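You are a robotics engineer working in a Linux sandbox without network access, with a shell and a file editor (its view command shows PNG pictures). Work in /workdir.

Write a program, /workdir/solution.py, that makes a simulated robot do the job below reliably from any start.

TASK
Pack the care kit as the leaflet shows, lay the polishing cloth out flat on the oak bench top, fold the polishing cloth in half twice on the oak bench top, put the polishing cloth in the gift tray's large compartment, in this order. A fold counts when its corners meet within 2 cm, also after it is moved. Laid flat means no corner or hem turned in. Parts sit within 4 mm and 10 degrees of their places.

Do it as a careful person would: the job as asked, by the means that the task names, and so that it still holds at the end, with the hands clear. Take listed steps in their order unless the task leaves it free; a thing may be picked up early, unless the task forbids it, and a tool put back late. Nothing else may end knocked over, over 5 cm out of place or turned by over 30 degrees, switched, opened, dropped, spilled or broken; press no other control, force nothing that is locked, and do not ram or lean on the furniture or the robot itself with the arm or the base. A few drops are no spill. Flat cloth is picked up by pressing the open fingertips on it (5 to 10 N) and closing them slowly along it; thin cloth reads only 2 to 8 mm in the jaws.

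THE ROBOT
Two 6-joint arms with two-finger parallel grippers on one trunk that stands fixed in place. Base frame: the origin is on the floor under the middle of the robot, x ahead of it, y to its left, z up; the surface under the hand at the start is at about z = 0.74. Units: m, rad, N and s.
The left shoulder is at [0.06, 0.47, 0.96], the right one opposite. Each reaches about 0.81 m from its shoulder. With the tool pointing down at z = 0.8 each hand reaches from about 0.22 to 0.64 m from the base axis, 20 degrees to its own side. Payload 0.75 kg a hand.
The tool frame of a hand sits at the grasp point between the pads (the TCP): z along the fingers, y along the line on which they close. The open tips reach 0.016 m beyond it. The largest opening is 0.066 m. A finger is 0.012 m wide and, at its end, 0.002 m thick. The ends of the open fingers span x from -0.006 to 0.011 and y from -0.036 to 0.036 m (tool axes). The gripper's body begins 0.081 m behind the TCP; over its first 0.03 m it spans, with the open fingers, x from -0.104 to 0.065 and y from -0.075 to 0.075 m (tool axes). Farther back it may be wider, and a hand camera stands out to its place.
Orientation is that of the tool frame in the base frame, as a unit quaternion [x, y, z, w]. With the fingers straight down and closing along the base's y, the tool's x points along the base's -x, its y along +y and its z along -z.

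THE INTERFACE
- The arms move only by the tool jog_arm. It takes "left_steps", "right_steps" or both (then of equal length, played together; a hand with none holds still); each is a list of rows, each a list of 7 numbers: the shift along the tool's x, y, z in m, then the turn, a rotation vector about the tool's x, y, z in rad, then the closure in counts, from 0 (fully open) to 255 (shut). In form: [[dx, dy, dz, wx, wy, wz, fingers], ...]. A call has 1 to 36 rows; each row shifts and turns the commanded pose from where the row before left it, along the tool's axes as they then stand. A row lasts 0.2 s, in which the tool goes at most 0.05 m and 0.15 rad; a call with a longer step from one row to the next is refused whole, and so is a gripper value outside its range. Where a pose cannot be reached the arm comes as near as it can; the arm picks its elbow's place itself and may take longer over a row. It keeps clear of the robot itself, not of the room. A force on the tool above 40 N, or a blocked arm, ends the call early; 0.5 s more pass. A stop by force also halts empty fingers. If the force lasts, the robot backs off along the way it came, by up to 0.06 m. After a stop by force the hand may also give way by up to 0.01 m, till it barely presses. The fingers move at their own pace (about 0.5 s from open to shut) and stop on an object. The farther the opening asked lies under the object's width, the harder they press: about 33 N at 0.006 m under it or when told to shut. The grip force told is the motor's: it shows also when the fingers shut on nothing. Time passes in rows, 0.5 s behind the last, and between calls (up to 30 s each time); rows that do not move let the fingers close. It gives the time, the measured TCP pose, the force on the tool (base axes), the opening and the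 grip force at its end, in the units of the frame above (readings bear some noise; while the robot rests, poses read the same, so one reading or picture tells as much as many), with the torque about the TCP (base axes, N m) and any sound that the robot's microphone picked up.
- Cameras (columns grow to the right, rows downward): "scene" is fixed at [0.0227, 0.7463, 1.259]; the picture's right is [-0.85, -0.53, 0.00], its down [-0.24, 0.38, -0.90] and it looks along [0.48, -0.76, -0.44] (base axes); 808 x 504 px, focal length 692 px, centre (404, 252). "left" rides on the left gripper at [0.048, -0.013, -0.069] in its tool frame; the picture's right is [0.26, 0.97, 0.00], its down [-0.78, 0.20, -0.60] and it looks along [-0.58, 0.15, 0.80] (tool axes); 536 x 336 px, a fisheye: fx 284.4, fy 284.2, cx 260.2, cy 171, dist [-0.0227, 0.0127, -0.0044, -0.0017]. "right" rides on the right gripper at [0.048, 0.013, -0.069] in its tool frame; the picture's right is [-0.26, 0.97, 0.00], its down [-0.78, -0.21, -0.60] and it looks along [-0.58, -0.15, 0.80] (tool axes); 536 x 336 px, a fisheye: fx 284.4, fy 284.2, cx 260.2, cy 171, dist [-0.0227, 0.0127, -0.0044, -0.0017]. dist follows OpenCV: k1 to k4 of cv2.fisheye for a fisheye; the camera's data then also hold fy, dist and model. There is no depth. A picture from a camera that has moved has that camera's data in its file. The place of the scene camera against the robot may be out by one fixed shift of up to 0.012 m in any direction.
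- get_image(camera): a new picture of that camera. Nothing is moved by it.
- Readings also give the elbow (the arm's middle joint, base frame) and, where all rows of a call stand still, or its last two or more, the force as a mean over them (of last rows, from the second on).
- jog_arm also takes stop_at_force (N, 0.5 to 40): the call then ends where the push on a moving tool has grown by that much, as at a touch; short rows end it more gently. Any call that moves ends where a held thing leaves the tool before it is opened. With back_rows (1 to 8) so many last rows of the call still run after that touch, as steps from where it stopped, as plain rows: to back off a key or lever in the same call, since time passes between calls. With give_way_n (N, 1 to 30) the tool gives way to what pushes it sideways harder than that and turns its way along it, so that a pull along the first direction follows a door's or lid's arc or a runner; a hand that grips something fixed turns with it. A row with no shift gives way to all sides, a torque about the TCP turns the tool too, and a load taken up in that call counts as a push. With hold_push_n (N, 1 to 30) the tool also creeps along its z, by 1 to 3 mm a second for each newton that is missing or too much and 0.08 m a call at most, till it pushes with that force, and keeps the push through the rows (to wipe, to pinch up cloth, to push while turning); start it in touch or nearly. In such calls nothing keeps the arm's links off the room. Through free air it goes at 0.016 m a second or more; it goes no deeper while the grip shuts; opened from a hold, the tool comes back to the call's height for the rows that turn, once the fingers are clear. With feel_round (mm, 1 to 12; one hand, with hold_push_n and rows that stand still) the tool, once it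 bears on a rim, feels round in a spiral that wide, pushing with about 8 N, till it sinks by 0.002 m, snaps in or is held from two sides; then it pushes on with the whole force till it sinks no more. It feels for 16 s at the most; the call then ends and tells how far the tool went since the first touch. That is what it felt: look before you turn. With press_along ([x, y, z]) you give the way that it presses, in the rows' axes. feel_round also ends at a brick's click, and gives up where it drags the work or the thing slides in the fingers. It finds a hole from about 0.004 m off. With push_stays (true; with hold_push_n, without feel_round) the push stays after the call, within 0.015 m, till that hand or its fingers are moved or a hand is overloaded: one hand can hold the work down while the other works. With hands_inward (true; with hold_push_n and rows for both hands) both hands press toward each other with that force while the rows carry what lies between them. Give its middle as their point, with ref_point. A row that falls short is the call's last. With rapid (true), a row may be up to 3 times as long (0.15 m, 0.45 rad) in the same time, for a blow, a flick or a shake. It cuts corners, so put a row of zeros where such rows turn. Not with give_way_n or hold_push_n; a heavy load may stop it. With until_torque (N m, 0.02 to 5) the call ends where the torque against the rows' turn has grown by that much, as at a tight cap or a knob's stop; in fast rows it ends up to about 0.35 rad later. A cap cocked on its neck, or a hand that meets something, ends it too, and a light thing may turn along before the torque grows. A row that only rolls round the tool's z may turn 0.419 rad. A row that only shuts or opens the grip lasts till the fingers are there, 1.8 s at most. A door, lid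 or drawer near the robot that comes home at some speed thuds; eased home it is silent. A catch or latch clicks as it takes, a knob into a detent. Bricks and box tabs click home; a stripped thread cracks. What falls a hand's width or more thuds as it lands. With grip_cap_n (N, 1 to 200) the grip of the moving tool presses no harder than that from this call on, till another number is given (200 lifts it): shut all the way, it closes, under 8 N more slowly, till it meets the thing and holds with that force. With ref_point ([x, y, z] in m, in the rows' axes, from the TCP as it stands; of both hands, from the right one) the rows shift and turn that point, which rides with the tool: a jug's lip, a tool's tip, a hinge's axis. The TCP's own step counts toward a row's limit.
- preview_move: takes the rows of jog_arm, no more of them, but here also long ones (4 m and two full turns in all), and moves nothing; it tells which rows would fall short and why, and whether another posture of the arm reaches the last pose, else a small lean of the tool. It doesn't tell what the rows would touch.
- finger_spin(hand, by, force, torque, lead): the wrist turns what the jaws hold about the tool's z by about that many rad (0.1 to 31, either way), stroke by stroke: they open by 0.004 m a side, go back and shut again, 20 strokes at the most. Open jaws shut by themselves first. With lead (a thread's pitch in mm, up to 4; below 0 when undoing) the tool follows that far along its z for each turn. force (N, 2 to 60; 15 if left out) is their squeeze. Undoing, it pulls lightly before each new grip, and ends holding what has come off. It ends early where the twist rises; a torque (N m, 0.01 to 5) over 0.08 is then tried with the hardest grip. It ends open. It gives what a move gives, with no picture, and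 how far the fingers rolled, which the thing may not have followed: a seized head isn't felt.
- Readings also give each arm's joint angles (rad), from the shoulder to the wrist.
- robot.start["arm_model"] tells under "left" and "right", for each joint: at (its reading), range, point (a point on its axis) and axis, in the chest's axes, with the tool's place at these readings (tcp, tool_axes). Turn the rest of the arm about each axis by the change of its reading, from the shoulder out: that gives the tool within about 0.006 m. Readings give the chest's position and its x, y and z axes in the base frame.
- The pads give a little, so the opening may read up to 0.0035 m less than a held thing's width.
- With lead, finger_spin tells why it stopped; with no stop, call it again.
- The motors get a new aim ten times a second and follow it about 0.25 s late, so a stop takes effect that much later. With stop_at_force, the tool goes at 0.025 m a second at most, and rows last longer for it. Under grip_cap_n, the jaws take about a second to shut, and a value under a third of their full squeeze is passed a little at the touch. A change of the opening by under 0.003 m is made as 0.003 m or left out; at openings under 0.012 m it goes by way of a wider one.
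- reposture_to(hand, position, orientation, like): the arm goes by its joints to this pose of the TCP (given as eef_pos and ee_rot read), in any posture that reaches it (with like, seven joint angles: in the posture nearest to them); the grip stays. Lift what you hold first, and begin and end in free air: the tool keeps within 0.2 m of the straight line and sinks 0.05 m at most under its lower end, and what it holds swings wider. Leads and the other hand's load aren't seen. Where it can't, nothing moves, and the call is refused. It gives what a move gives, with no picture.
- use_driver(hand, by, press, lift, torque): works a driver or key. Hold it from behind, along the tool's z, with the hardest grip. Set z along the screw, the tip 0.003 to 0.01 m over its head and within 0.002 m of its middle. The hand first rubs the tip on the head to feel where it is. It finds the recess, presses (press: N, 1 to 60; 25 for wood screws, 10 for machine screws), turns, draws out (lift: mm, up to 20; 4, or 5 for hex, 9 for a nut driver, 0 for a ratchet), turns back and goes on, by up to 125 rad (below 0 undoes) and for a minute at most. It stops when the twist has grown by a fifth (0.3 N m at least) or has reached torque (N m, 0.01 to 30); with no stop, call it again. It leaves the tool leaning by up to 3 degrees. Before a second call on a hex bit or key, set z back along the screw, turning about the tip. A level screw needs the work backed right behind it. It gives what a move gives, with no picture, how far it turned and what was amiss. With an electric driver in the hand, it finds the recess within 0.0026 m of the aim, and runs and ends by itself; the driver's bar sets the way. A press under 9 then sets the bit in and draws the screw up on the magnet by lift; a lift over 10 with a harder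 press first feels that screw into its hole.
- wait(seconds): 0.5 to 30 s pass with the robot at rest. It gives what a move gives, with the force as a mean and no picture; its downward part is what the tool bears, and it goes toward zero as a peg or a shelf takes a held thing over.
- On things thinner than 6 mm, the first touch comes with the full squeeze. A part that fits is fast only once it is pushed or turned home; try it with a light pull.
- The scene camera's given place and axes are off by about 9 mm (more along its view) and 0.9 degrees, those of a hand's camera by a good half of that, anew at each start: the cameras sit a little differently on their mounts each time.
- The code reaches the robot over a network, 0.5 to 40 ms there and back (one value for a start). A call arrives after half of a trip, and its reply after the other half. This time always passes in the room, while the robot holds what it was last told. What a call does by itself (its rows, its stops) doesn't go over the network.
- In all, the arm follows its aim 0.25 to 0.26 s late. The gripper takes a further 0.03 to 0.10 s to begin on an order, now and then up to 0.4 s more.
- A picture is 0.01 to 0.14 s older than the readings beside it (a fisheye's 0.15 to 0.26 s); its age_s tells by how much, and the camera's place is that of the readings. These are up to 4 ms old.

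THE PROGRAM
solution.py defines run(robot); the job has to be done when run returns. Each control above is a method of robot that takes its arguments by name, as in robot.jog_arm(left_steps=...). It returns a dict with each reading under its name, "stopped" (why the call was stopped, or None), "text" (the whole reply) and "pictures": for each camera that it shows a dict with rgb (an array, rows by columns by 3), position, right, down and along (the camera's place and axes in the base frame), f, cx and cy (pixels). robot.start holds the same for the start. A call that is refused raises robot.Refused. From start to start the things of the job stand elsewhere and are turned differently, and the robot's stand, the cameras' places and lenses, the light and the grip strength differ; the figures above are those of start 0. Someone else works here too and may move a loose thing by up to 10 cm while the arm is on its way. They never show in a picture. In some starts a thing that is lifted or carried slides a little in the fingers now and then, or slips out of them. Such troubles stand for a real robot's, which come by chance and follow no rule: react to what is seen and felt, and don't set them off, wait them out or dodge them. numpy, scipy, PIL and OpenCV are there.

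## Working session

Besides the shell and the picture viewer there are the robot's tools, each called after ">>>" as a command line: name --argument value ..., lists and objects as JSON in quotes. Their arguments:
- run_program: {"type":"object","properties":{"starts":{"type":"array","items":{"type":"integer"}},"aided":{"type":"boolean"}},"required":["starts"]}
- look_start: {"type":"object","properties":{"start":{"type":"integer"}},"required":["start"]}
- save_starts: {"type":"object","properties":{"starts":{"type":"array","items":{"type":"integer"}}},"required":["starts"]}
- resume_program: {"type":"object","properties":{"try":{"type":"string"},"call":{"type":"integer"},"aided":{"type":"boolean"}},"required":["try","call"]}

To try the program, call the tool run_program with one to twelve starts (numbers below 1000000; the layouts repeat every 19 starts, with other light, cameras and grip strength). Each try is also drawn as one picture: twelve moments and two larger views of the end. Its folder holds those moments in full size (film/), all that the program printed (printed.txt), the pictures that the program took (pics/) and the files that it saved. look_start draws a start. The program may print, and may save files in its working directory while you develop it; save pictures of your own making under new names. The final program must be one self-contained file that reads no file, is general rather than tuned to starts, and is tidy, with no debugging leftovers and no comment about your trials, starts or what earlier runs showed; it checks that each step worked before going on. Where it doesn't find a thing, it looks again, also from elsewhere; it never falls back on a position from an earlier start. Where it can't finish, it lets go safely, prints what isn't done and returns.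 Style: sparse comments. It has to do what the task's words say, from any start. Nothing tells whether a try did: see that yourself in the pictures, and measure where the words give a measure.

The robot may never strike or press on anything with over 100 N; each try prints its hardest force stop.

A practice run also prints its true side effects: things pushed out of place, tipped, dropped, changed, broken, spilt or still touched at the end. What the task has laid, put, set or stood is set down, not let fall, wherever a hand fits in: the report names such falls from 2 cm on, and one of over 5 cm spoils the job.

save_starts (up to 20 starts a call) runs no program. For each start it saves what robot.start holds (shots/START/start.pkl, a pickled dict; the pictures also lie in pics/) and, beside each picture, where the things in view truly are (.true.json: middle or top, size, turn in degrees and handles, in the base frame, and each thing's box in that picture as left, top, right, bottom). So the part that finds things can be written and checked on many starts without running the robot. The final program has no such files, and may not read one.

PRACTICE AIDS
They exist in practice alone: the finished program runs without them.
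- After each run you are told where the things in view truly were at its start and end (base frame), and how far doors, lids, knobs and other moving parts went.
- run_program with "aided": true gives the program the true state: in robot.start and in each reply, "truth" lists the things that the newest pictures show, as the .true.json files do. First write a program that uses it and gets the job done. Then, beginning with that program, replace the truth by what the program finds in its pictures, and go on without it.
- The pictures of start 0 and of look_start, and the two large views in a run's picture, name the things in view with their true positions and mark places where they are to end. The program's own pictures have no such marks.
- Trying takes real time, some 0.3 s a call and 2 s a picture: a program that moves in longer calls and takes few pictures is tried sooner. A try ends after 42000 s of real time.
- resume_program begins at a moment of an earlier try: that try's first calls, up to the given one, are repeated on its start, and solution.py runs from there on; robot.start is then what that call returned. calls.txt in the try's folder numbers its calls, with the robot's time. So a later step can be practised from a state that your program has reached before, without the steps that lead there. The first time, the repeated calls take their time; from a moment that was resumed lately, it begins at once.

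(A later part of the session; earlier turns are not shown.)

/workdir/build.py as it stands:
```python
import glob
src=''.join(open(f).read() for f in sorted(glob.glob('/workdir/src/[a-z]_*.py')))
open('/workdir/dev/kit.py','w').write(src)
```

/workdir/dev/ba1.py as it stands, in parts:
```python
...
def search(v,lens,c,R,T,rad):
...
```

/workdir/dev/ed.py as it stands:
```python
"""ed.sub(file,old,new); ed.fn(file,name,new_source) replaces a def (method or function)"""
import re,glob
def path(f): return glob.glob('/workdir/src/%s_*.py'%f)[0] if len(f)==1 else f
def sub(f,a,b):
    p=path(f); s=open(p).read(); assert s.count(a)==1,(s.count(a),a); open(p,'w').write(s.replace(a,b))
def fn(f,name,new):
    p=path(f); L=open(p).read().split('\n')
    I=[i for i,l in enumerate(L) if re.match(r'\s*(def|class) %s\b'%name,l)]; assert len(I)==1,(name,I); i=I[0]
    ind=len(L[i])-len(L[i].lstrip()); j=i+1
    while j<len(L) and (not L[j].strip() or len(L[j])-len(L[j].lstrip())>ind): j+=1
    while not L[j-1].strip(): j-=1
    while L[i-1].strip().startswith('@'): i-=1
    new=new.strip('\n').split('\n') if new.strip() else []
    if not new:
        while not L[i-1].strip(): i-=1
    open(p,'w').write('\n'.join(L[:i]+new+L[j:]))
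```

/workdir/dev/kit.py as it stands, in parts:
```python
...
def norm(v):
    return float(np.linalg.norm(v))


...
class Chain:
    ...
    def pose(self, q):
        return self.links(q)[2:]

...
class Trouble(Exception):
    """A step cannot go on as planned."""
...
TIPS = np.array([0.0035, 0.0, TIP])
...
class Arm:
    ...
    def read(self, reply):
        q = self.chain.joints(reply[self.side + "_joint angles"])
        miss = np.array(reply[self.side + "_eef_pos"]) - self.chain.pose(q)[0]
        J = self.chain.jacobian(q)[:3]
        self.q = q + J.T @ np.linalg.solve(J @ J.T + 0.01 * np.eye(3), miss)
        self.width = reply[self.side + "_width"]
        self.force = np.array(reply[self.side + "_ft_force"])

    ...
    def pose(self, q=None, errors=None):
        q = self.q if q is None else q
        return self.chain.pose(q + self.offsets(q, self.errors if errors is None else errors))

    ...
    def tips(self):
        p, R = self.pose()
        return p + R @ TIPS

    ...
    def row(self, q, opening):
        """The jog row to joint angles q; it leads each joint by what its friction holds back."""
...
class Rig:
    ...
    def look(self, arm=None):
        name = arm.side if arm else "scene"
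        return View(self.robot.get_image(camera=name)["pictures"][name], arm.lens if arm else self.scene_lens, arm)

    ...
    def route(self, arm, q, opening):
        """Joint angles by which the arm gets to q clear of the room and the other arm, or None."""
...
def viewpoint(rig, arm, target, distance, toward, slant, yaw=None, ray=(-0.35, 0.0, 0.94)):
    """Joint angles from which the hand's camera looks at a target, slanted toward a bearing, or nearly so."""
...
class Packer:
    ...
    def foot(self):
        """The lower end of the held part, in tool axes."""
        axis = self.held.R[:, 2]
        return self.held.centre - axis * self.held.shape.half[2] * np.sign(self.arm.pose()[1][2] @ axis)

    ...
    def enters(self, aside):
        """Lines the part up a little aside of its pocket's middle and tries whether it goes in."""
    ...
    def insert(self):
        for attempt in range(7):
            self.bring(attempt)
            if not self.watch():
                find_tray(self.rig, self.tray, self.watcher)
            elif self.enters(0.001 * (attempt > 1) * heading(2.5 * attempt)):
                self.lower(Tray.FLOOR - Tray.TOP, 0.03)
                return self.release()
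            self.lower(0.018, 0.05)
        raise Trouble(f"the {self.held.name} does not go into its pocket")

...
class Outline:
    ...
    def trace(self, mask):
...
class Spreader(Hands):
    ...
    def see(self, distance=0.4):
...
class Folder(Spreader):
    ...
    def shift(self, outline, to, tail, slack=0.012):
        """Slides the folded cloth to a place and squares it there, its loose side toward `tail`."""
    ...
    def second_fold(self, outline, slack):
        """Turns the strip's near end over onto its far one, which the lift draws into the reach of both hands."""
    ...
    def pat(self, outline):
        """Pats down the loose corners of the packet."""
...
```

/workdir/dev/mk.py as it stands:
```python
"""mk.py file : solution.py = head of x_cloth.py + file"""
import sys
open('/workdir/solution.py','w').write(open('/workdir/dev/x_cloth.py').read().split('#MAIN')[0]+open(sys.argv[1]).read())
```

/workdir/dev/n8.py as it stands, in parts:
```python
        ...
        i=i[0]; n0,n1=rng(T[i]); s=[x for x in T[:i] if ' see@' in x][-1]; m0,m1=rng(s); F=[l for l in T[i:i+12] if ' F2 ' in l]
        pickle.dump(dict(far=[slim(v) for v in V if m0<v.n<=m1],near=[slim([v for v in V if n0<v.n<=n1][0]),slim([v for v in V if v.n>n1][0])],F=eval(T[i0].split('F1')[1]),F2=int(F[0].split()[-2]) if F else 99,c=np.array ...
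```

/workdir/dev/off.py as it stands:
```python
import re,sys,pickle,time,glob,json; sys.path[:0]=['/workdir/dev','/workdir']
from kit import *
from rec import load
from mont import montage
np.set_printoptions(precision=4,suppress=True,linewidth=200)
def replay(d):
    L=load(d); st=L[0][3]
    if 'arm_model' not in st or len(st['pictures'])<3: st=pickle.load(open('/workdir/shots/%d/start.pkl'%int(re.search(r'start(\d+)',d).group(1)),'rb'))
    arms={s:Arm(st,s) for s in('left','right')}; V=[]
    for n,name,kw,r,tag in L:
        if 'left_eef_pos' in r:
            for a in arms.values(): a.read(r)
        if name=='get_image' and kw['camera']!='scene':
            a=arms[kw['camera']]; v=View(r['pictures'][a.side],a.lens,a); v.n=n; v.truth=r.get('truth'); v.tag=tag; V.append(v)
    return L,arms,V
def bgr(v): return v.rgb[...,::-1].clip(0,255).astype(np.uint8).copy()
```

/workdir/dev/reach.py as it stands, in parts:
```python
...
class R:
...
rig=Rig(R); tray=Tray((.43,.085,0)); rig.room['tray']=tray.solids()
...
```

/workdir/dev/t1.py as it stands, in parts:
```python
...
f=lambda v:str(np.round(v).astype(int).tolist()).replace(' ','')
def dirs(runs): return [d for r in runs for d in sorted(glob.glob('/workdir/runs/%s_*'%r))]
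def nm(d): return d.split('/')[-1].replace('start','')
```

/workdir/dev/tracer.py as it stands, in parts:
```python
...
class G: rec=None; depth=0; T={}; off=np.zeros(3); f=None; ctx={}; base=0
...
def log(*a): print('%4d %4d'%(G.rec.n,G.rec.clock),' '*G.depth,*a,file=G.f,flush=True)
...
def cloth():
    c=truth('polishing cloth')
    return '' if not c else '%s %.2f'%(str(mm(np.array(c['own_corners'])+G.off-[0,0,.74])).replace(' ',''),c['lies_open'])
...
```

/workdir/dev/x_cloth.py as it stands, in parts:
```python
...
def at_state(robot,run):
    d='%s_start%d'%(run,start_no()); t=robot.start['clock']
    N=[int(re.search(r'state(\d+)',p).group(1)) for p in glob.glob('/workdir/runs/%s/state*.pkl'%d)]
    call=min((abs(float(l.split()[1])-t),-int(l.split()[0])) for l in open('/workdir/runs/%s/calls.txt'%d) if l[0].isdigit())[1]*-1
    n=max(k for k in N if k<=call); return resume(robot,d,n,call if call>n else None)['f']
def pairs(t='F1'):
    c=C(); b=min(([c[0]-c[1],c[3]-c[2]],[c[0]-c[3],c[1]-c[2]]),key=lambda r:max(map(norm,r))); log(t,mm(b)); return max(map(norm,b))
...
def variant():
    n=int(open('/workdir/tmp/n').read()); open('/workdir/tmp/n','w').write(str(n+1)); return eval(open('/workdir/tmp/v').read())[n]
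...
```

```bash
cd /workdir/dev; awk '$1>=171 && $1<=262' ../runs/158_start130/log.txt | cut -c1-190
```

```text
 171  255      kit sil [0, 0, 1] 0.46
 171  255   advance@135 silver dip jar  w55.0/66.0 T[519, 130, 29] t0
 179  272    locate@173 rouge stick [346, 337, 11] t90.2 w65.9/66.0 T[343, 338, 10] t90
 179  272      plan kind None lean 39 slant 52 held [16, 0, 22]
 187  285    take@179   w18.8/66.0 T[352, 390, 42] t90
 191  297       miss [-1.8  3.6 32.1] rot [ 1.   0.7 -0. ] dheld [0. 0. 0.] 0.0 dtray [-0.8  0.  -0.9]
 195  300        miss [ 0.3  0.1 23. ] rot [ 0.2  0.1 -0. ] dheld [0. 0. 0.] 0.0 dtray [ 0.3 -0.1 -0.3]
 199  303        miss [-0.8  0.8 62.2] rot [-1.5 -6.8 -0. ] dheld [-39.5  -4.7 -32. ] 7.0 dtray [ 0.1 -0.1  1.1]
 199  303     enters@191  False w18.8/66.0 T[514, 177, 98] t7
 203  308       miss [-1.9  0.8 37.9] rot [-1.5 -6.1  0. ] dheld [ 0.9 -0.  -0.2] 0.6 dtray [-0.3  0.5  2.4]
 209  314        miss [-2.7  2.1 30.3] rot [-0.7 -0.3 -0. ] dheld [-0.6 -0.3 -0. ] 0.3 dtray [ 3.2 -3.2 -5.4]
 215  320        miss [-2.1  2.4 30.3] rot [-0.4  0.2 -0. ] dheld [-0.  -0.1 -0.2] 0.2 dtray [ 3.7 -3.7 -2.6]
 219  327     enters@203 RAISED Stopped('stopped in row 5 (left hand): the force on the tool passed its limit at 40 N (the readings are from a
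 219  327    insert@187 RAISED Stopped('stopped in row 5 (left hand): the force on the tool passed its limit at 40 N (the readings are from a
 219  327   advance@171 RAISED Stopped('stopped in row 5 (left hand): the force on the tool passed its limit at 40 N (the readings are from a
 219  327       near left tray 0
 223  337     release@221   w31.3/66.0 T[464, 428, 10] t90
 223  337    set_down@219   w31.3/66.0 T[464, 428, 10] t90
 230  350    locate@224 rouge stick [468, 427, 10] t89.8 w66.0/66.0 T[464, 428, 10] t90
 230  350      plan kind None lean 38 slant 52 held [16, 0, 22]
 238  362    take@230   w18.6/66.0 T[465, 428, 40] t90
 242  372       miss [-6.6  7.3 35.2] rot [ 0.5 -0.8 -0. ] dheld [ 0.5 -1.4 -0.5] 1.2 dtray [  3.8  -3.3 -11. ]
 246  375        miss [-0.1  0.4 26. ] rot [ 0.2 -0.   0. ] dheld [ 0.6  0.1 -0.6] 0.2 dtray [ 0.1  0.4 -0.8]
 250  377        miss [-1.4  0.2  9.3] rot [ 0.4  1.1 -0. ] dheld [0.7 0.9 0.3] 0.7 dtray [ 0.3 -0.2  0.7]
 250  377     enters@242  True w18.6/66.0 T[529, 165, 46] t1
 253  382     release@251   w30.2/66.0 T[528, 164, 37] t0
 253  382    insert@238   w30.2/66.0 T[528, 164, 37] t0
 255  382      kit rou [-1, -1, 1] 0.35
 255  382   advance@219 rouge stick  w30.2/66.0 T[528, 164, 37] t0
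 260  395     kit buf [0, 0, 2] 0.90 pol [1, -1, 1] 0.37 gem [-1, 0, 2] 0.63 sil [0, -1, 3] 0.68 rou [-2, -1, 1] 0.61
 260  395  pack@40   w66.0/66.0 T[528, 164, 37] t0
```

```bash
cd /workdir/dev; awk '$1>=345 && $1<=470' ../runs/158_start131/log.txt | cut -c1-170; cat ev.py n4.py n3.py
```

```text
 350  602    see@344  share 0.94 c[401, -190] short 13  w14.5/65.6 [[544,-323,1],[533,-53,1],[253,-58,1],[265,-333,2]] 0.99
 350  602   spread@230  share 0.94 c[401, -190] short 13  w14.5/65.6 [[544,-323,1],[533,-53,1],[253,-58,1],[265,-333,2]] 0.99
 361  634    take_midline@350   w2.0/2.6 [[522,-328,1],[514,-50,2],[270,-62,1],[290,-339,2]] 0.87
 362  634    pinched
 366  646    release [298, -72, 14] [532, -72, 10] [[552,-192,1],[273,-193,1],[279,-195,3],[556,-185,3]] 0.49
 368  649   first_fold@350   w24.7/24.8 [[552,-192,1],[274,-192,1],[280,-194,3],[556,-186,3]] 0.52
 375  662   see@368  share 0.49 c[420, -128] short 75  w24.7/65.8 [[552,-192,1],[274,-192,1],[280,-194,3],[556,-186,3]] 0.52
 375  662   F1 [[-4, -6, -2], [-6, 2, -2]]
 375  662   size [148, 282] 0.49 
 380  672     turn@375   w24.7/65.8 [[606,-228,1],[326,-226,1],[332,-229,3],[610,-221,3]] 0.52
 386  680     see@380  share 0.48 c[473, -165] short 77  w24.7/65.8 [[606,-228,1],[326,-226,1],[332,-229,3],[610,-221,3]] 0.52
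 386  680    shift@375  share 0.48 c[473, -165] short 77  w24.7/65.8 [[606,-228,1],[326,-226,1],[332,-229,3],[610,-221,3]] 0.52
 392  693     take_fold@387 left  w2.6/65.8 [[605,-228,1],[327,-229,1],[328,-221,3],[606,-222,3]] 0.50
 399  710     take_corners@394   w2.4/2.4 [[600,-225,1],[328,-237,7],[330,-225,21],[599,-218,3]] 0.48
 399  710    take_end@386   w2.4/2.4 [[600,-225,1],[328,-237,7],[330,-225,21],[599,-218,3]] 0.48
 409  724    release [428, -103, 18] [412, -193, 14] [[423,-225,1],[417,-226,19],[420,-207,24],[420,-218,4]] 0.24
 411  728   second_fold@375   w17.9/18.0 [[424,-226,1],[431,-223,13],[441,-205,14],[422,-219,3]] 0.27
 418  741   see@411  share 0.25 c[386, -145] short 106  w17.9/65.8 [[424,-226,1],[431,-223,13],[441,-205,14],[422,-219,3]] 0.27
 418  741   F2 [[-2, 7, 2], [7, 3, 12], [17, 21, 13]] 27 30
 418  741   size [145, 146] 0.25 
 422  750   pat@418   w17.9/5.1 [[425,-226,1],[433,-226,4],[446,-206,1],[423,-219,3]] 0.28
 423  750   PAT [[21, 20, 0], [-2, 7, 2], [8, 0, 3]] 29 29
 432  768     turn@427   w17.9/66.0 [[310,-314,1],[312,-322,4],[330,-330,1],[316,-311,3]] 0.29
 438  776     see@432  share 0.27 c[391, -257] short 102  w17.9/66.0 [[310,-314,1],[312,-322,4],[330,-330,1],[316,-311,3]] 0.29
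 438  776    shift@427  share 0.27 c[391, -257] short 102  w17.9/66.0 [[310,-314,1],[312,-322,4],[330,-330,1],[316,-311,3]] 0.29
 443  785    take_fold@438 right  w17.9/4.3 [[310,-316,1],[314,-322,4],[330,-332,1],[316,-312,3]] 0.28
 446  792   stow@423   w17.9/29.8 [[316,13,6],[319,2,8],[338,-10,6],[322,15,8]] 0.28
 452  802   see@446  share 0.28 c[402, 61] short 101  w17.9/65.8 [[316,13,6],[319,2,8],[338,-10,6],[322,15,8]] 0.28
 452  802   IN [[22, -23, 0], [3, -11, 2], [6, 2, 2]] 32 32
 452  802   size [151, 152] 0.28 gap 10
 456  812   pat@452   w17.9/5.6 [[316,13,6],[319,1,8],[338,-10,6],[322,16,8]] 0.28
 462  822   see@456  share 0.28 c[402, 63] short 98  w17.9/65.6 [[316,13,6],[319,1,8],[338,-10,6],[322,16,8]] 0.28
 462  822   IN [[22, -23, 0], [3, -12, 2], [6, 3, 2]] 32 32
 462  822   size [152, 154] 0.28 gap 11
 462  822  finish@226   w17.9/65.6 [[316,13,6],[319,1,8],[338,-10,6],[322,16,8]] 0.28
 462  822  recover@462   w17.9/65.6 [[316,13,6],[319,1,8],[338,-10,6],[322,16,8]] 0.28
 467  835   see_basket@463  [723, -475] -0 w17.9/65.6 [[316,13,6],[319,1,8],[338,-10,6],[322,16,8]] 0.28
"""ev.py cols scale RUN starts(a,b) 'pattern:offs[:which]' ... : pictures relative to the last picture before a log line"""
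from off import *
import re
ims=[];lab=[]
for k in sys.argv[4].split(','):
    d='/workdir/runs/%s_start%s'%(sys.argv[3],k); P=[(n,r['pictures']) for n,name,kw,r,tag in load(d) if name=='get_image']
    for spec in sys.argv[5:]:
        pat,offs,*w=spec.split(':'); N=[int(l.split()[0]) for l in open(d+'/log.txt') if re.search(pat,l)]
        if not N: continue
        i=max(i for i,(n,_) in enumerate(P) if n<=N[int(w[0]) if w else -1])
        for o in map(int,offs.split(',')):
            n,ps=P[min(i+o,len(P)-1)]
            for c,p in ps.items():
                im=p['rgb'][...,::-1]; im=cv2.resize(im[60:250,430:733],(536,336)) if c=='scene' else im
                ims.append((255*(im/255)**.75).astype(np.uint8)); lab.append('%s:%d'%(k,n))
montage(ims,'/workdir/tmp/m.png',int(sys.argv[1]),float(sys.argv[2]),lab)
from off import *
import t1
from s9 import last,corners
ims=[];lab=[]
for r in sys.argv[1:]:
    d='/workdir/runs/%s_start%s'%tuple(r.split('_')); T=open(d+'/log.txt').read().split('\n')
    i=[i for i,l in enumerate(T) if 'take_fold@' in l and 'left' in l][0]; l=T[i]; s=[x for x in T[:i] if ' see@' in x][-1]
    f,off=last(d); L,arms,V=replay(d)
    for x in f.rig.arms: arms[x.side].errors=x.errors
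    rng=lambda l:(int(re.search(r'@(\d+)',l).group(1)),int(l.split()[0])); n0,n1=rng(l); m0,m1=rng(s)
    vs=[v for v in V if m0<v.n<=m1]; lv=[v for v in V if n0<v.n<=n1][-1]; rv=[v for v in V if v.n>n1][0]
    for v in vs+[lv,rv]: v.update()
    o=Outline(vs); a,b=heading(o.yaw()),np.cross(heading(o.yaw()),UP); c0=o.corner(-a,-b); o.refresh(lv); c1=o.corner(-a,-b)
    A=arms['left']; A.read([x for x in L if x[0]==n1][0][3]); t=A.tips().copy(); A.read([x for x in L if x[0]==rv.n-1][0][3]); t2=A.tips()
    print(r,'yaw %.2f'%o.yaw(),*[(x[:2]*1000).round() for x in (c0,c1,t,t2)])
    for v in (vs[1],lv):
        pl=Plan((.29,-.19),(.43,-.05),.0005); col,seen=pl.lay(v,.742); im=np.ascontiguousarray(np.clip(col[...,::-1]*1.1,0,255).astype(np.uint8))
        for p,k in ((c0,(255,0,0)),(c1,(0,255,0)),(t,(0,0,255))): cv2.circle(im,tuple(int(x) for x in pl.cells(p)),3,k,-1)
        ims.append(cv2.resize(im,(240,240))); lab.append(r)
montage(ims,'/workdir/tmp/m.png',6,1,lab)
from off import *
import t1
from s9 import last,corners
print('left tips rel. bottom corner | corner xy | lower finger at clamp rel. corner, force z | width')
for d in t1.dirs(sys.argv[1:]):
    lines=[l for l in open(d+'/log.txt').read().split('\n') if 'take_corners@' in l]
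    if not lines: continue
    f,off=last(d); L=load(d); A={a.side:a for a in f.rig.arms}
    for l in lines:
        n1,n0=int(l.split()[0]),int(re.search(r'@(\d+)',l).group(1)); S=[x for x in L if n0<x[0]<=n1]
        i=[k for k,x in enumerate(S) if x[1]=='get_image'][0]; c=corners(S[i][3],off); c=c[np.argsort(c[:,0])[:2]]; c=c[np.argmin(c[:,2])]*[1,1,0]
        if len(S)<i+4: continue
        for a in A.values(): a.read(S[i+2][3])
        R=A['right'].pose()[1]; lf=(A['right'].tips()-R[:,1]*np.sign(R[2,1])*.025-[0,0,.74])*1000
        print(t1.nm(d),((A['left'].tips()-[0,0,.74])*1000-c).round().astype(int),c[:2].round().astype(int),(lf-c).round().astype(int),'%.0f'%(S[i+2][3]['right_ft_force'][2]-S[i+1][3]['right_ft_force'][2]),'%.1f'%(1000*S[i+3][3]['right_width']),S[i+3][3]['stopped'] or '')
```

```bash
cd /workdir/dev; python3 - <<'EOF'
from ed import *
sub('i','''            elif self.enters(''','''            elif self.arm.pose()[1][2] @ (TIPS - self.foot()) < 0.014:
                raise Trouble(f"the {self.held.name} has slid too far in the fingers")
            elif self.enters(''')
EOF
cat > n11.py <<'EOF'
"""c2-c1 through second fold"""
from off import *
import t1
rows=[]
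for d in t1.dirs(sys.argv[1:]):
    T=open(d+'/log.txt').read().split('\n')
    if sum(' F1 ' in l for l in T)!=1: continue
    T=T[[i for i,l in enumerate(T) if ' F1 ' in l][0]:]
    cs=lambda l:np.array(eval(re.search(r'\[\[\S*\]\]',l).group(0))); row=[]
    try:
      for k in (' shift@','take_fold@','take_end@',' release','second_fold@'):
        l=[l for l in T if k in l][0]; c=cs(l); row.append(str((c[2]-c[1]).tolist()).replace(' ',''))
        if k in('take_end@',): row.append(re.search(r'w\S+',l).group(0))
    except IndexError: continue
    rows.append((norm((c[2]-c[1])[:2]),t1.nm(d),*row))
for r in sorted(rows): print(*r[1:])
EOF
python3 n11.py 127 150 158; python3 ev.py 4 .6 158 131,132 'take_corners@:0:0' 'release \[:-1:1' ' F2 :-1:0' ' PAT :0:0'
```

```text
158_132 [5,-4,3] [6,-4,3] [6,-5,3] w2.3/2.6 [-1,-2,-9] [1,0,-4]
127_1 [7,-7,1] [7,-7,1] [6,-5,5] w2.4/2.4 [-3,-3,-6] [1,-1,-2]
158_135 [7,-4,2] [7,-4,2] [4,-2,3] w2.1/2.5 [1,-2,-10] [-1,1,-7]
127_7 [8,-4,3] [7,-3,3] [6,-1,3] w2.2/2.5 [2,-1,-13] [0,2,-8]
150_123 [11,-3,3] [10,-3,3] [6,-2,1] w2.4/2.4 [-1,-1,-9] [0,2,-5]
127_10 [9,-1,5] [9,-1,4] [7,1,2] w2.4/2.6 [0,1,-10] [-2,1,-4]
127_4 [10,-5,1] [10,-5,1] [9,-3,3] w2.3/2.5 [7,7,-17] [2,1,-8]
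127_9 [9,-4,1] [8,-4,0] [4,-1,1] w2.2/2.5 [-3,0,-4] [-2,1,-2]
158_137 [6,-1,6] [6,-1,6] [7,-2,1] w2.3/2.6 [1,1,-11] [2,2,-7]
150_126 [4,-6,7] [4,-6,7] [2,-4,3] w2.1/2.4 [3,-3,-7] [3,-1,-5]
158_139 [9,-3,3] [8,-3,3] [6,-1,4] w2.2/2.5 [0,1,-8] [-1,3,-3]
150_118 [9,-5,3] [10,-5,3] [11,-5,4] w2.2/2.5 [6,7,-16] [2,3,-7]
150_125 [6,-6,1] [6,-7,1] [3,-4,4] w2.2/2.5 [2,-1,-8] [3,2,-3]
158_130 [7,-5,3] [6,-6,4] [3,-3,3] w2.2/2.6 [-1,-1,-8] [-4,0,-3]
158_140 [3,-3,4] [3,-4,4] [2,-1,1] w2.2/2.5 [4,1,-6] [4,1,-4]
127_17 [8,-3,8] [9,-2,8] [9,-2,4] w2.2/2.5 [2,2,-14] [3,3,-1]
150_127 [7,-2,3] [7,-2,3] [8,-3,3] w2.2/2.7 [2,0,-14] [3,3,-6]
158_133 [5,-3,6] [4,-2,6] [5,-2,1] w2.3/2.5 [5,0,-12] [3,3,-3]
158_134 [6,-3,5] [6,-3,5] [4,-1,1] w2.1/2.6 [5,1,-13] [3,3,-6]
150_120 [6,-6,2] [6,-6,2] [3,-3,2] w2.1/2.7 [2,0,-6] [4,3,-3]
150_128 [7,-7,3] [4,-4,3] [1,-1,2] w2.3/2.5 [3,0,-10] [4,3,-2]
127_18 [8,-4,12] [9,-5,12] [8,-4,6] w2.3/2.5 [1,0,-5] [-5,1,-13]
150_121 [3,-3,3] [3,-4,3] [1,0,2] w2.2/2.5 [5,1,-10] [5,1,-4]
158_138 [5,-4,1] [4,-3,1] [6,-3,5] w2.1/2.6 [3,1,-11] [5,2,-5]
158_136 [8,-4,3] [8,-4,3] [7,-3,3] w2.3/2.5 [3,1,-11] [4,5,-3]
127_3 [5,-5,2] [1,0,2] [0,2,4] w2.2/2.3 [1,3,0] [6,3,-2]
158_141 [5,0,11] [5,0,11] [13,1,9] w2.2/2.4 [4,2,-11] [6,5,-7]
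127_8 [7,-4,3] [6,-4,3] [4,-1,3] w2.2/2.5 [3,-1,-9] [6,6,-7]
150_129 [5,-4,5] [6,-3,5] [9,-5,5] w2.2/2.5 [8,15,-15] [8,8,-13]
150_119 [4,-1,6] [5,-1,7] [7,-2,3] w2.2/2.6 [8,19,-14] [4,12,-19]
127_2 [-2,-18,2] [-2,-18,2] [-4,-16,4] w2.0/2.3 [9,-13,-1] [10,-14,-3]
158_131 [6,-3,2] [1,8,2] [2,12,14] w2.4/2.4 [3,19,5] [10,18,1]
127_14 [8,-3,2] [8,-3,2] [8,-4,4] w2.3/2.7 [7,17,-14] [8,20,-16]
```

View /workdir/tmp/m.png

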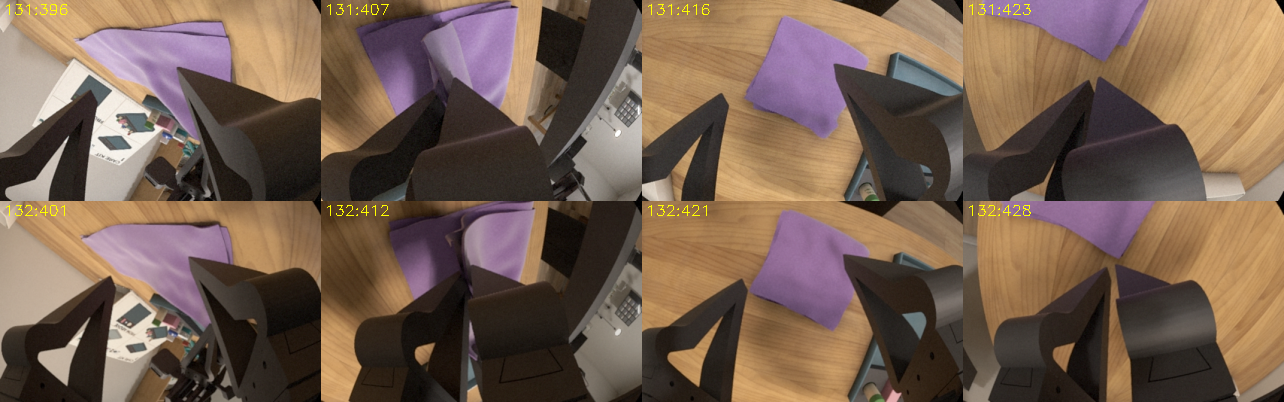

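```bash
cd /workdir/dev; python3 ../build.py; cat x_v.py; cat x_r.py; ls ../runs/158_start131 ../runs/127_start14 ../runs/150_start119 ../runs/150_start129 | grep -E "state|:" | tr '\n' ' '; for r in 127_start14 150_start119 150_start129; do grep -E "take_fold@|take_end@|second_fold@" ../runs/$r/log.txt | cut -c1-40 | head -3; done
```

```text
@guarded
def run(robot):
    V=variant(); f=at_state(robot,V[0]); G.ctx['f']=f
    for st in V[1:]: exec(st,globals(),locals())
    f.second_fold(f.see(.25)); f.pat(f.see(.25))

LIMIT=520
@guarded
def run(robot):
    setup(robot).finish()
../runs/127_start14: state101.pkl state114.pkl state125.pkl state151.pkl state165.pkl state196.pkl state212.pkl state226.pkl state236.pkl state34.pkl state4.pkl state52.pkl state63.pkl state89.pkl ../runs/150_start119: state135.pkl state197.pkl state232.pkl state275.pkl state308.pkl state328.pkl state339.pkl state365.pkl state377.pkl state390.pkl state40.pkl state416.pkl state428.pkl state459.pkl state480.pkl state494.pkl state504.pkl state79.pkl ../runs/150_start129: state100.pkl state132.pkl state166.pkl state207.pkl state258.pkl state287.pkl state305.pkl state316.pkl state342.pkl state356.pkl state369.pkl state393.pkl state40.pkl state407.pkl state438.pkl state459.pkl state473.pkl state483.pkl state58.pkl ../runs/158_start131: state118.pkl state152.pkl state187.pkl state230.pkl state263.pkl state284.pkl state295.pkl state321.pkl state333.pkl state344.pkl state368.pkl state380.pkl state40.pkl state411.pkl state432.pkl state446.pkl state456.pkl state73.pkl  177  362     take_fold@172 left  w2.3/6
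 184  379    take_end@171   w2.3/2.7 [[6
 196  397   second_fold@160   w18.5/18.5
 440  759     take_fold@435 left  w2.2/6
 447  775    take_end@434   w2.2/2.6 [[6
 459  793   second_fold@423   w17.9/18.6
 419  716     take_fold@414 left  w2.2/6
 426  733    take_end@413   w2.2/2.5 [[6
 438  750   second_fold@402   w17.9/18.1
```

```bash
cd /workdir/dev; cat > x_v.py <<'EOF'
import inspect as _i,textwrap
def patch(name,*pairs):
    src=textwrap.dedent(re.search(r'\n    def %s\(.*?\n(?=\n    def |\n\n)'%name,open(kit.__file__).read(),re.S).group(0))
    for a,b in zip(pairs[::2],pairs[1::2]): assert a in src,a; src=src.replace(a,b)
    ns={}; exec(src,kit.__dict__,ns); setattr(Folder,name,ns[name]); trace(Folder,name)
@guarded
def run(robot):
    V=variant(); f=at_state(robot,V[0]); G.ctx['f']=f
    for st in V[1:]: exec(st,globals(),locals())
    f.second_fold(f.see(.25),0.01); G.ctx['after']='F2'; f.pat(f.see(.25))
EOF
cat > n12.py <<'EOF'
"""n12.py RUNS: c2-c1 through second fold, resumed runs"""
from off import *
import t1
for d in t1.dirs(sys.argv[1:]):
    T=open(d+'/log.txt').read().split('\n'); cs=lambda l:np.array(eval(re.search(r'\[\[\S*\]\]',l).group(0))); row=[]
    T=T[max([0]+[i for i,l in enumerate(T) if ' F1 ' in l]):]
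    for k in (' shift@','take_fold@','take_end@',' release [','second_fold@'):
        for l in [l for l in T if k in l][:1]: row.append(l[-60:] if 'RAISED' in l else str((cs(l)[2]-cs(l)[1]).tolist()).replace(' ',''))
    P=[i for i,l in enumerate(T) if ' PAT ' in l]
    print(t1.nm(d),*row,'|',*([str((cs(T[P[0]-1])[[3,2,1]]-cs(T[P[0]-1])[0]).tolist()).replace(' ',''),T[P[0]].split()[-1]] if P else [T[-2][:150]]),*[l[10:].strip() for l in T if 'near' in l and int(l.split()[-1])<1 and 'trunk' not in l])
EOF
python3 mk.py x_v.py; echo 0 > ../tmp/n; cat > ../tmp/v <<'EOF'
[('158',),
 ('158',"patch('take_end','fold_end, out)','fold_end, out, 0.028, 0.78, 0.008)')"),
 ('158',"patch('take_end','fold_end, out)','fold_end, out, 0.034, 0.72, 0.006)')"),
]
EOF
```

```text
(no output)
```

>>> resume_program --try "158_start131" --call 380 --aided true

```text
start 131: the program ran to its end; ended at 750 s after 43 calls; force stops 0; side effects: care basket was pushed out of place; picture: runs/160_start131/film.png
truly, at the start (base frame, m): silver dip jar middle [0.481, 0.285, 0.772], turned -170.0 degrees; gem wash bottle middle [0.542, 0.253, 0.786], turned 158.0 degrees; rouge stick middle [0.394, 0.254, 0.78], turned 77.0 degrees; polish stick middle [0.351, 0.206, 0.77], turned -150.0 degrees; buffing block middle [0.337, 0.291, 0.771], turned -96.0 degrees; polishing cloth middle [0.512, -0.339, 0.759], its own corners [[0.617, -0.265, 0.781], [0.437, -0.245, 0.745], [0.404, -0.401, 0.745], [0.586, -0.412, 0.747]], 40% lying open; oak bench top top [0.645, 0.085, 0.74], turned -90.0 degrees; gift tray's large compartment top [0.396, 0.085, 0.745], turned -90.0 degrees; care goods board middle [0.44, 0.265, 0.744], turned -90.0 degrees; gift tray middle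 [0.43, 0.085, 0.753], turned -90.0 degrees
truly, at the end (base frame, m): silver dip jar middle [0.519, 0.129, 0.769], turned 155.0 degrees; gem wash bottle middle [0.519, 0.077, 0.783], turned 131.0 degrees; rouge stick middle [0.519, 0.176, 0.777], turned 42.0 degrees; polish stick middle [0.521, -0.005, 0.777], turned -90.0 degrees; buffing block middle [0.52, 0.034, 0.768], turned 90.0 degrees; polishing cloth middle [0.365, -0.143, 0.745], its own corners [[0.421, -0.221, 0.741], [0.418, -0.222, 0.745], [0.426, -0.21, 0.744], [0.421, -0.215, 0.743]], 26% lying open; gift tray's large compartment top [0.396, 0.085, 0.745], turned -90.0 degrees; gift tray middle [0.43, 0.085, 0.753], turned -90.0 degrees; care goods board middle [0.44, 0.265, 0.744], turned -90.0 degrees; small basket middle [0.717, -0.473, 0.77], turned -90.0 degrees
```

>>> resume_program --try "158_start131" --call 380 --aided true

```text
start 131: the program ran to its end; ended at 750 s after 43 calls; force stops 0; side effects: care basket was pushed out of place; picture: runs/161_start131/film.png
truly, at the start (base frame, m): silver dip jar middle [0.481, 0.285, 0.772], turned -170.0 degrees; gem wash bottle middle [0.542, 0.253, 0.786], turned 158.0 degrees; rouge stick middle [0.394, 0.254, 0.78], turned 77.0 degrees; polish stick middle [0.351, 0.206, 0.77], turned -150.0 degrees; buffing block middle [0.337, 0.291, 0.771], turned -96.0 degrees; polishing cloth middle [0.512, -0.339, 0.759], its own corners [[0.617, -0.265, 0.781], [0.437, -0.245, 0.745], [0.404, -0.401, 0.745], [0.586, -0.412, 0.747]], 40% lying open; oak bench top top [0.645, 0.085, 0.74], turned -90.0 degrees; gift tray's large compartment top [0.396, 0.085, 0.745], turned -90.0 degrees; care goods board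 middle [0.44, 0.265, 0.744], turned -90.0 degrees; gift tray middle [0.43, 0.085, 0.753], turned -90.0 degrees
truly, at the end (base frame, m): silver dip jar middle [0.518, 0.129, 0.769], turned 155.0 degrees; gem wash bottle middle [0.519, 0.076, 0.783], turned 131.0 degrees; rouge stick middle [0.519, 0.175, 0.777], turned 43.0 degrees; polish stick middle [0.521, -0.005, 0.777], turned -90.0 degrees; buffing block middle [0.52, 0.034, 0.768], turned 91.0 degrees; polishing cloth middle [0.37, -0.142, 0.745], its own corners [[0.424, -0.221, 0.741], [0.421, -0.22, 0.746], [0.425, -0.215, 0.744], [0.428, -0.214, 0.742]], 26% lying open; gift tray's large compartment top [0.396, 0.084, 0.745], turned -90.0 degrees; gift tray middle [0.43, 0.084, 0.753], turned -90.0 degrees; care goods board middle [0.44, 0.265, 0.744], turned -90.0 degrees; small basket middle [0.717, -0.473, 0.77], turned -90.0 degrees
```

>>> resume_program --try "158_start131" --call 380 --aided true

```text
start 131: the program ran to its end; ended at 750 s after 43 calls; force stops 0; side effects: care basket was pushed out of place; picture: runs/162_start131/film.png
truly, at the start (base frame, m): silver dip jar middle [0.481, 0.285, 0.772], turned -170.0 degrees; gem wash bottle middle [0.542, 0.253, 0.786], turned 158.0 degrees; rouge stick middle [0.394, 0.254, 0.78], turned 77.0 degrees; polish stick middle [0.351, 0.206, 0.77], turned -150.0 degrees; buffing block middle [0.337, 0.291, 0.771], turned -96.0 degrees; polishing cloth middle [0.512, -0.339, 0.759], its own corners [[0.617, -0.265, 0.781], [0.437, -0.245, 0.745], [0.404, -0.401, 0.745], [0.586, -0.412, 0.747]], 40% lying open; oak bench top top [0.645, 0.085, 0.74], turned -90.0 degrees; gift tray's large compartment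 top [0.396, 0.085, 0.745], turned -90.0 degrees; care goods board middle [0.44, 0.265, 0.744], turned -90.0 degrees; gift tray middle [0.43, 0.085, 0.753], turned -90.0 degrees
truly, at the end (base frame, m): silver dip jar middle [0.518, 0.129, 0.769], turned 155.0 degrees; gem wash bottle middle [0.519, 0.077, 0.783], turned 131.0 degrees; rouge stick middle [0.519, 0.175, 0.777], turned 42.0 degrees; polish stick middle [0.521, -0.005, 0.777], turned -90.0 degrees; buffing block middle [0.52, 0.034, 0.768], turned 90.0 degrees; polishing cloth middle [0.377, -0.15, 0.745], its own corners [[0.428, -0.231, 0.741], [0.419, -0.235, 0.742], [0.44, -0.216, 0.741], [0.425, -0.225, 0.743]], 28% lying open; gift tray's large compartment top [0.396, 0.084, 0.745], turned -90.0 degrees; gift tray middle [0.43, 0.084, 0.753], turned -90.0 degrees; care goods board middle [0.44, 0.265, 0.744], turned -90.0 degrees; small basket middle [0.717, -0.473, 0.77], turned -90.0 degrees
```

```bash
cd /workdir/dev; python3 n12.py 160 161 162
```

```text
160_131 [6,-3,2] [3,4,2] [3,6,8] [5,15,0] [8,11,-1] | [[0,6,2],[5,11,3],[-3,-1,4]] 14
161_131 [6,-3,2] [6,-3,2] [8,-2,3] [8,11,-15] [5,5,-6] | [[4,7,1],[1,6,3],[-3,1,5]] 10 near left tray 0
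162_131 [6,-3,2] [0,6,2] [-1,12,15] [8,19,8] [19,20,16] | [[-3,6,2],[12,15,0],[-9,-4,1]] 28
```

```bash
cd /workdir/dev; python3 n4.py 158_131 127_3 150_128 158_132 158_133 158_134
```

```text
158_131 yaw 0.00 [334. -92.] [333. -91.] [ 349. -112.] [ 348. -121.]
127_3 yaw 0.03 [336. -96.] [337. -98.] [ 358. -120.] [ 357. -130.]
150_128 yaw 0.00 [336. -88.] [336. -93.] [ 355. -112.] [ 354. -118.]
158_132 yaw 0.01 [332. -87.] [332. -91.] [ 347. -107.] [ 349. -115.]
158_133 yaw 0.02 [331. -90.] [332. -90.] [ 349. -112.] [ 347. -120.]
158_134 yaw 0.01 [334. -95.] [336. -96.] [ 356. -116.] [ 354. -125.]
```

View /workdir/tmp/m.png

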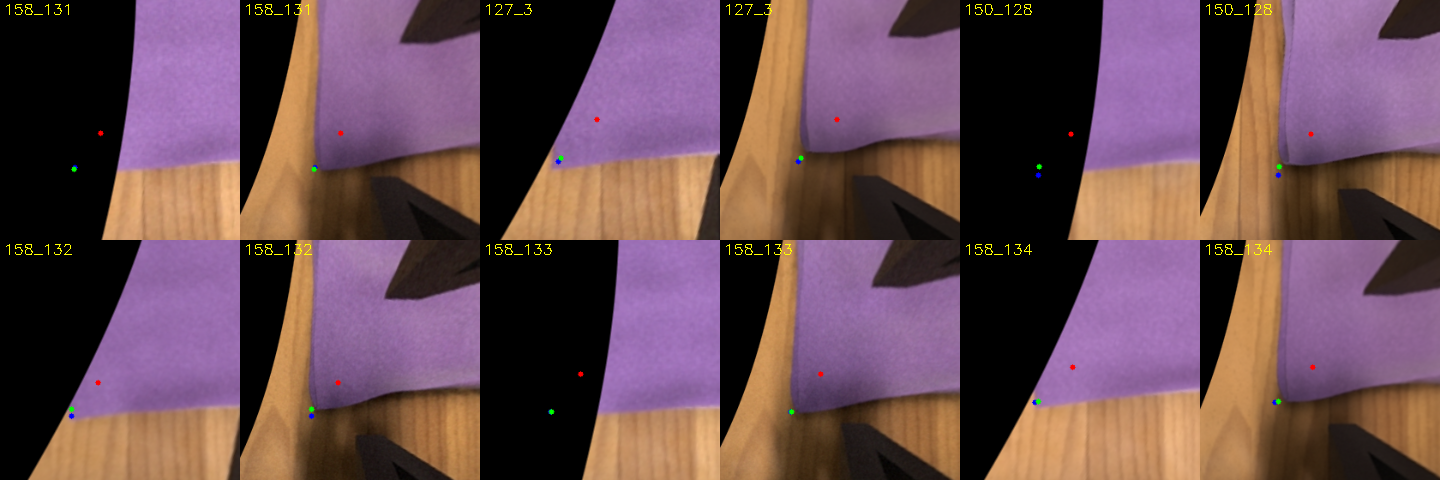

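```bash
cd /workdir/dev; grep -B1 -A1 "near left" ../runs/161_start131/log.txt | cut -c1-100; echo 0 > ../tmp/n; cat > ../tmp/v <<'EOF'
[('158',"patch('take_fold','*np.linspace((bite, span), (bite + follow, 0), 8)','*np.linspace((bite, span), (bite, 0.016), 4), *np.linspace((bite, 0.016), (bite + follow, 0), 5)[1:]','follow=0.004','follow=0.012','(0.008, 0.013','(0.004, 0.013')"),
 ('158',"patch('take_end','fold_end, out)','fold_end, out, 0.028, 0.7, 0.012)')"),
 ('158',"patch('take_end','fold_end, out)','fold_end, out, 0.028, 0.78, 0.012)')"),
]
EOF
```

```text
 386  680   shift@386  share 0.48 c[472, -164] short 78  w24.7/65.8 [[606,-228,1],[326,-226,1],[332,
 389  687       near left tray 2
 390  689       near left tray 0
 392  693    take_fold@387 left  w2.2/65.8 [[606,-228,1],[328,-229,1],[334,-232,3],[610,-221,3]] 0.5
```

>>> resume_program --try "158_start131" --call 380 --aided true

```text
start 131: the program ran to its end; ended at 751 s after 43 calls; force stops 0; side effects: care basket was pushed out of place; picture: runs/163_start131/film.png
truly, at the start (base frame, m): silver dip jar middle [0.481, 0.285, 0.772], turned -170.0 degrees; gem wash bottle middle [0.542, 0.253, 0.786], turned 158.0 degrees; rouge stick middle [0.394, 0.254, 0.78], turned 77.0 degrees; polish stick middle [0.351, 0.206, 0.77], turned -150.0 degrees; buffing block middle [0.337, 0.291, 0.771], turned -96.0 degrees; polishing cloth middle [0.512, -0.339, 0.759], its own corners [[0.617, -0.265, 0.781], [0.437, -0.245, 0.745], [0.404, -0.401, 0.745], [0.586, -0.412, 0.747]], 40% lying open; oak bench top top [0.645, 0.085, 0.74], turned -90.0 degrees; gift tray's large compartment top [0.396, 0.085, 0.745], turned -90.0 degrees; care goods board middle [0.44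, 0.265, 0.744], turned -90.0 degrees; gift tray middle [0.43, 0.085, 0.753], turned -90.0 degrees
truly, at the end (base frame, m): silver dip jar middle [0.519, 0.129, 0.769], turned 155.0 degrees; gem wash bottle middle [0.519, 0.077, 0.783], turned 131.0 degrees; rouge stick middle [0.519, 0.176, 0.777], turned 42.0 degrees; polish stick middle [0.521, -0.005, 0.777], turned -90.0 degrees; buffing block middle [0.52, 0.034, 0.768], turned 90.0 degrees; polishing cloth middle [0.37, -0.127, 0.745], its own corners [[0.41, -0.215, 0.741], [0.414, -0.211, 0.744], [0.428, -0.196, 0.741], [0.409, -0.208, 0.743]], 27% lying open; gift tray's large compartment top [0.396, 0.085, 0.745], turned -90.0 degrees; gift tray middle [0.43, 0.085, 0.753], turned -90.0 degrees; care goods board middle [0.44, 0.265, 0.744], turned -90.0 degrees; small basket middle [0.717, -0.473, 0.77], turned -90.0 degrees
```

>>> resume_program --try "158_start131" --call 380 --aided true

```text
start 131: the program ran to its end; ended at 750 s after 43 calls; force stops 0; side effects: care basket was pushed out of place; picture: runs/164_start131/film.png
truly, at the start (base frame, m): silver dip jar middle [0.481, 0.285, 0.772], turned -170.0 degrees; gem wash bottle middle [0.542, 0.253, 0.786], turned 158.0 degrees; rouge stick middle [0.394, 0.254, 0.78], turned 77.0 degrees; polish stick middle [0.351, 0.206, 0.77], turned -150.0 degrees; buffing block middle [0.337, 0.291, 0.771], turned -96.0 degrees; polishing cloth middle [0.512, -0.339, 0.759], its own corners [[0.617, -0.265, 0.781], [0.437, -0.245, 0.745], [0.404, -0.401, 0.745], [0.586, -0.412, 0.747]], 40% lying open; oak bench top top [0.645, 0.085, 0.74], turned -90.0 degrees; gift tray's large compartment top [0.396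, 0.085, 0.745], turned -90.0 degrees; care goods board middle [0.44, 0.265, 0.744], turned -90.0 degrees; gift tray middle [0.43, 0.085, 0.753], turned -90.0 degrees
truly, at the end (base frame, m): silver dip jar middle [0.519, 0.129, 0.769], turned 155.0 degrees; gem wash bottle middle [0.519, 0.077, 0.783], turned 131.0 degrees; rouge stick middle [0.519, 0.176, 0.777], turned 42.0 degrees; polish stick middle [0.521, -0.005, 0.777], turned -90.0 degrees; buffing block middle [0.52, 0.034, 0.768], turned 90.0 degrees; polishing cloth middle [0.372, -0.145, 0.745], its own corners [[0.423, -0.228, 0.741], [0.416, -0.23, 0.743], [0.433, -0.212, 0.744], [0.42, -0.221, 0.743]], 28% lying open; gift tray's large compartment top [0.396, 0.085, 0.745], turned -90.0 degrees; gift tray middle [0.43, 0.085, 0.753], turned -90.0 degrees; care goods board middle [0.44, 0.265, 0.744], turned -90.0 degrees; small basket middle [0.717, -0.473, 0.77], turned -90.0 degrees
```

>>> resume_program --try "158_start131" --call 380 --aided true

```text
start 131: the program ran to its end; ended at 750 s after 43 calls; force stops 0; side effects: care basket was pushed out of place; picture: runs/165_start131/film.png
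truly, at the start (base frame, m): silver dip jar middle [0.481, 0.285, 0.772], turned -170.0 degrees; gem wash bottle middle [0.542, 0.253, 0.786], turned 158.0 degrees; rouge stick middle [0.394, 0.254, 0.78], turned 77.0 degrees; polish stick middle [0.351, 0.206, 0.77], turned -150.0 degrees; buffing block middle [0.337, 0.291, 0.771], turned -96.0 degrees; polishing cloth middle [0.512, -0.339, 0.759], its own corners [[0.617, -0.265, 0.781], [0.437, -0.245, 0.745], [0.404, -0.401, 0.745], [0.586, -0.412, 0.747]], 40% lying open; oak bench top top [0.645, 0.085, 0.74], turned -90.0 degrees; gift tray's large compartment top [0.396, 0.085, 0.745], turned -90.0 degrees; care goods board middle [0.44, 0.265, 0.744], turned -90.0 degrees; gift tray middle [0.43, 0.085, 0.753], turned -90.0 degrees
truly, at the end (base frame, m): silver dip jar middle [0.518, 0.129, 0.769], turned 155.0 degrees; gem wash bottle middle [0.519, 0.076, 0.783], turned 131.0 degrees; rouge stick middle [0.519, 0.175, 0.777], turned 43.0 degrees; polish stick middle [0.521, -0.005, 0.777], turned -90.0 degrees; buffing block middle [0.521, 0.034, 0.768], turned 91.0 degrees; polishing cloth middle [0.367, -0.143, 0.745], its own corners [[0.419, -0.222, 0.741], [0.418, -0.223, 0.746], [0.42, -0.22, 0.744], [0.424, -0.215, 0.743]], 26% lying open; gift tray's large compartment top [0.396, 0.084, 0.745], turned -90.0 degrees; gift tray middle [0.43, 0.084, 0.753], turned -90.0 degrees; care goods board middle [0.44, 0.265, 0.744], turned -90.0 degrees; small basket middle [0.717, -0.473, 0.77], turned -90.0 degrees
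```

```bash
cd /workdir/dev; python3 n12.py 163 164 165
```

```text
163_131 [6,-3,2] [-6,16,0] [3,9,14] [6,15,3] [13,14,-4] | [[-1,7,2],[18,19,0],[4,4,3]] 26
164_131 [6,-3,2] [2,5,2] [1,9,16] [8,18,7] [17,18,1] | [[-3,7,2],[10,16,3],[-7,-2,2]] 25
165_131 [6,-3,2] [7,-2,2] [6,-1,-1] [3,5,-14] [2,3,-3] | [[5,7,2],[1,2,3],[-1,-1,5]] 10 near left tray -1
```

```bash
cd /workdir/dev; sed -n '/^def viewpoint/,/^def sweep/p' ../src/f_*.py; cat >> x_v.py <<'EOF'
def spy(f,marks=(3,5,6,9,11,13,16)):
    _p=f.press
    def press(arm,steps,force):
        del f.press; rig=f.rig; t=at(arm.tips(),.745)
        for d,tw,sl in itertools.product((.16,.2,.24),(.3,.5,.7),(1.1,.95,.8)):
            q=viewpoint(rig,f.main,t,d,tw,sl,tw,(-0.33,-0.12,0.94))
            if q is not None and rig.route(f.main,q,OPEN) is not None: log('spy',d,tw,sl); rig.go(f.main,q,OPEN,alone=False,still=1); break
        def rep():
            rig.look(f.main); R=arm.pose()[1]; log('SPY',mm(arm.tips()-R[:,1]*np.sign(R[2,1])*arm.width/2-[0,0,.74]),mm(arm.width),arm.force.round(),cloth())
        rep()
        for a,b in zip((0,)+marks,marks): _p(arm,steps[a:b],force); rep()
        raise SystemError('spied')
    f.press=press
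EOF
python3 mk.py x_v.py; echo 0 > ../tmp/n; cat > ../tmp/v <<'EOF'
[('158',"spy(f)"),
]
EOF
```

```text
def viewpoint(rig, arm, target, distance, toward, slant, yaw=None, ray=(-0.35, 0.0, 0.94)):
    """Joint angles from which the hand's camera looks at a target, slanted toward a bearing, or nearly so."""
    options = []
    for relax in (0, 0.15, 0.3, 0.45, 0.6, 0.9):
        sight = heading(toward) * math.sin(slant) - UP * math.cos(slant)
        sight = sight + relax * unit(at(target - arm.chain.shoulder, 0))
        for turn in np.arange(-3, 3.1, 0.25):
            R = swing(downward(turn) @ ray, sight) @ downward(turn)
            q = arm.solve(arm.facing(target, distance, R, ray), R, 0.005)
            if q is not None and abs(q[3]) < 1.4 and q[4] > 0.25:
                options.append((8 * relax + (np.abs(q - arm.goal).max() if yaw is None else 2 * abs(wrap(turn - yaw))), q))
    options.sort(key=lambda option: option[0])
    return next((q for _, q in options if rig.arm_gap(arm, q, OPEN) > 0.025 and rig.apart(arm, q) > 0.025), None)


def inspect(rig, arm, target, distance, ways):
    """Pictures of a target from those of the given bearings and slants that the arm can manage."""
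    views = []
    for way in ways:
        with contextlib.suppress(Trouble):
            rig.go(arm, viewpoint(rig, arm, target, distance, *way), OPEN, alone=False, still=1)
            views.append(rig.look(arm))
    return views


def sweep(rig, ahead):
```

>>> resume_program --try "158_start131" --call 380 --aided true

```text
start 131: the program ran to its end; ended at 673 s after 0 calls; force stops 0; side effects: care basket was pushed out of place; picture: runs/166_start131/film.png
truly, at the start (base frame, m): silver dip jar middle [0.481, 0.285, 0.772], turned -170.0 degrees; gem wash bottle middle [0.542, 0.253, 0.786], turned 158.0 degrees; rouge stick middle [0.394, 0.254, 0.78], turned 77.0 degrees; polish stick middle [0.351, 0.206, 0.77], turned -150.0 degrees; buffing block middle [0.337, 0.291, 0.771], turned -96.0 degrees; polishing cloth middle [0.512, -0.339, 0.759], its own corners [[0.617, -0.265, 0.781], [0.437, -0.245, 0.745], [0.404, -0.401, 0.745], [0.586, -0.412, 0.747]], 40% lying open; oak bench top top [0.645, 0.085, 0.74], turned -90.0 degrees; gift tray's large compartment top [0.396, 0.085, 0.745], turned -90.0 degrees; care goods board middle [0.44, 0.265, 0.744], turned -90.0 degrees; gift tray middle [0.43, 0.085, 0.753], turned -90.0 degrees
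truly, at the end (base frame, m): silver dip jar middle [0.519, 0.129, 0.769], turned 155.0 degrees; gem wash bottle middle [0.519, 0.077, 0.783], turned 131.0 degrees; rouge stick middle [0.519, 0.176, 0.777], turned 42.0 degrees; polish stick middle [0.521, -0.005, 0.777], turned -90.0 degrees; buffing block middle [0.52, 0.034, 0.768], turned 90.0 degrees; polishing cloth middle [0.465, -0.162, 0.743], its own corners [[0.606, -0.228, 0.741], [0.326, -0.226, 0.741], [0.332, -0.229, 0.743], [0.61, -0.221, 0.743]], 52% lying open; oak bench top top [0.645, 0.085, 0.74], turned -90.0 degrees; gift tray's large compartment top [0.396, 0.085, 0.745], turned -90.0 degrees; gift tray middle [0.43, 0.085, 0.753], turned -90.0 degrees; care goods board middle [0.44, 0.265, 0.744], turned -90.0 degrees; care kit leaflet middle [0.79, 0.068, 0.873], turned -78.0 degrees; small basket middle [0.717, -0.473, 0.77], turned -90.0 degrees
```

```bash
cd /workdir/dev; grep -iE "spy|EXC" ../runs/166_start131/log.txt | cut -c1-150;  python3 ev.py 4 .7 166 131 'SPY:-7,-6,-5,-4,-3,-2,-1,0'
```

```text
 380    0  EXC AttributeError("Can't get local object 'spy.<locals>.press'") [('run', 71), ('see', 8), ('save', 27)]Traceback (most recent call last):
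  File "/workdir/dev/ev.py", line 16, in <module>
    montage(ims,'/workdir/tmp/m.png',int(sys.argv[1]),float(sys.argv[2]),lab)
    ~~~~~~~^^^^^^^^^^^^^^^^^^^^^^^^^^^^^^^^^^^^^^^^^^^^^^^^^^^^^^^^^^^^^^^^^^
  File "/workdir/mont.py", line 4, in montage
    h,w=ims[0].shape[:2]; w=int(w*scale); h=int(h*scale)
        ~~~^^^
IndexError: list index out of range
```

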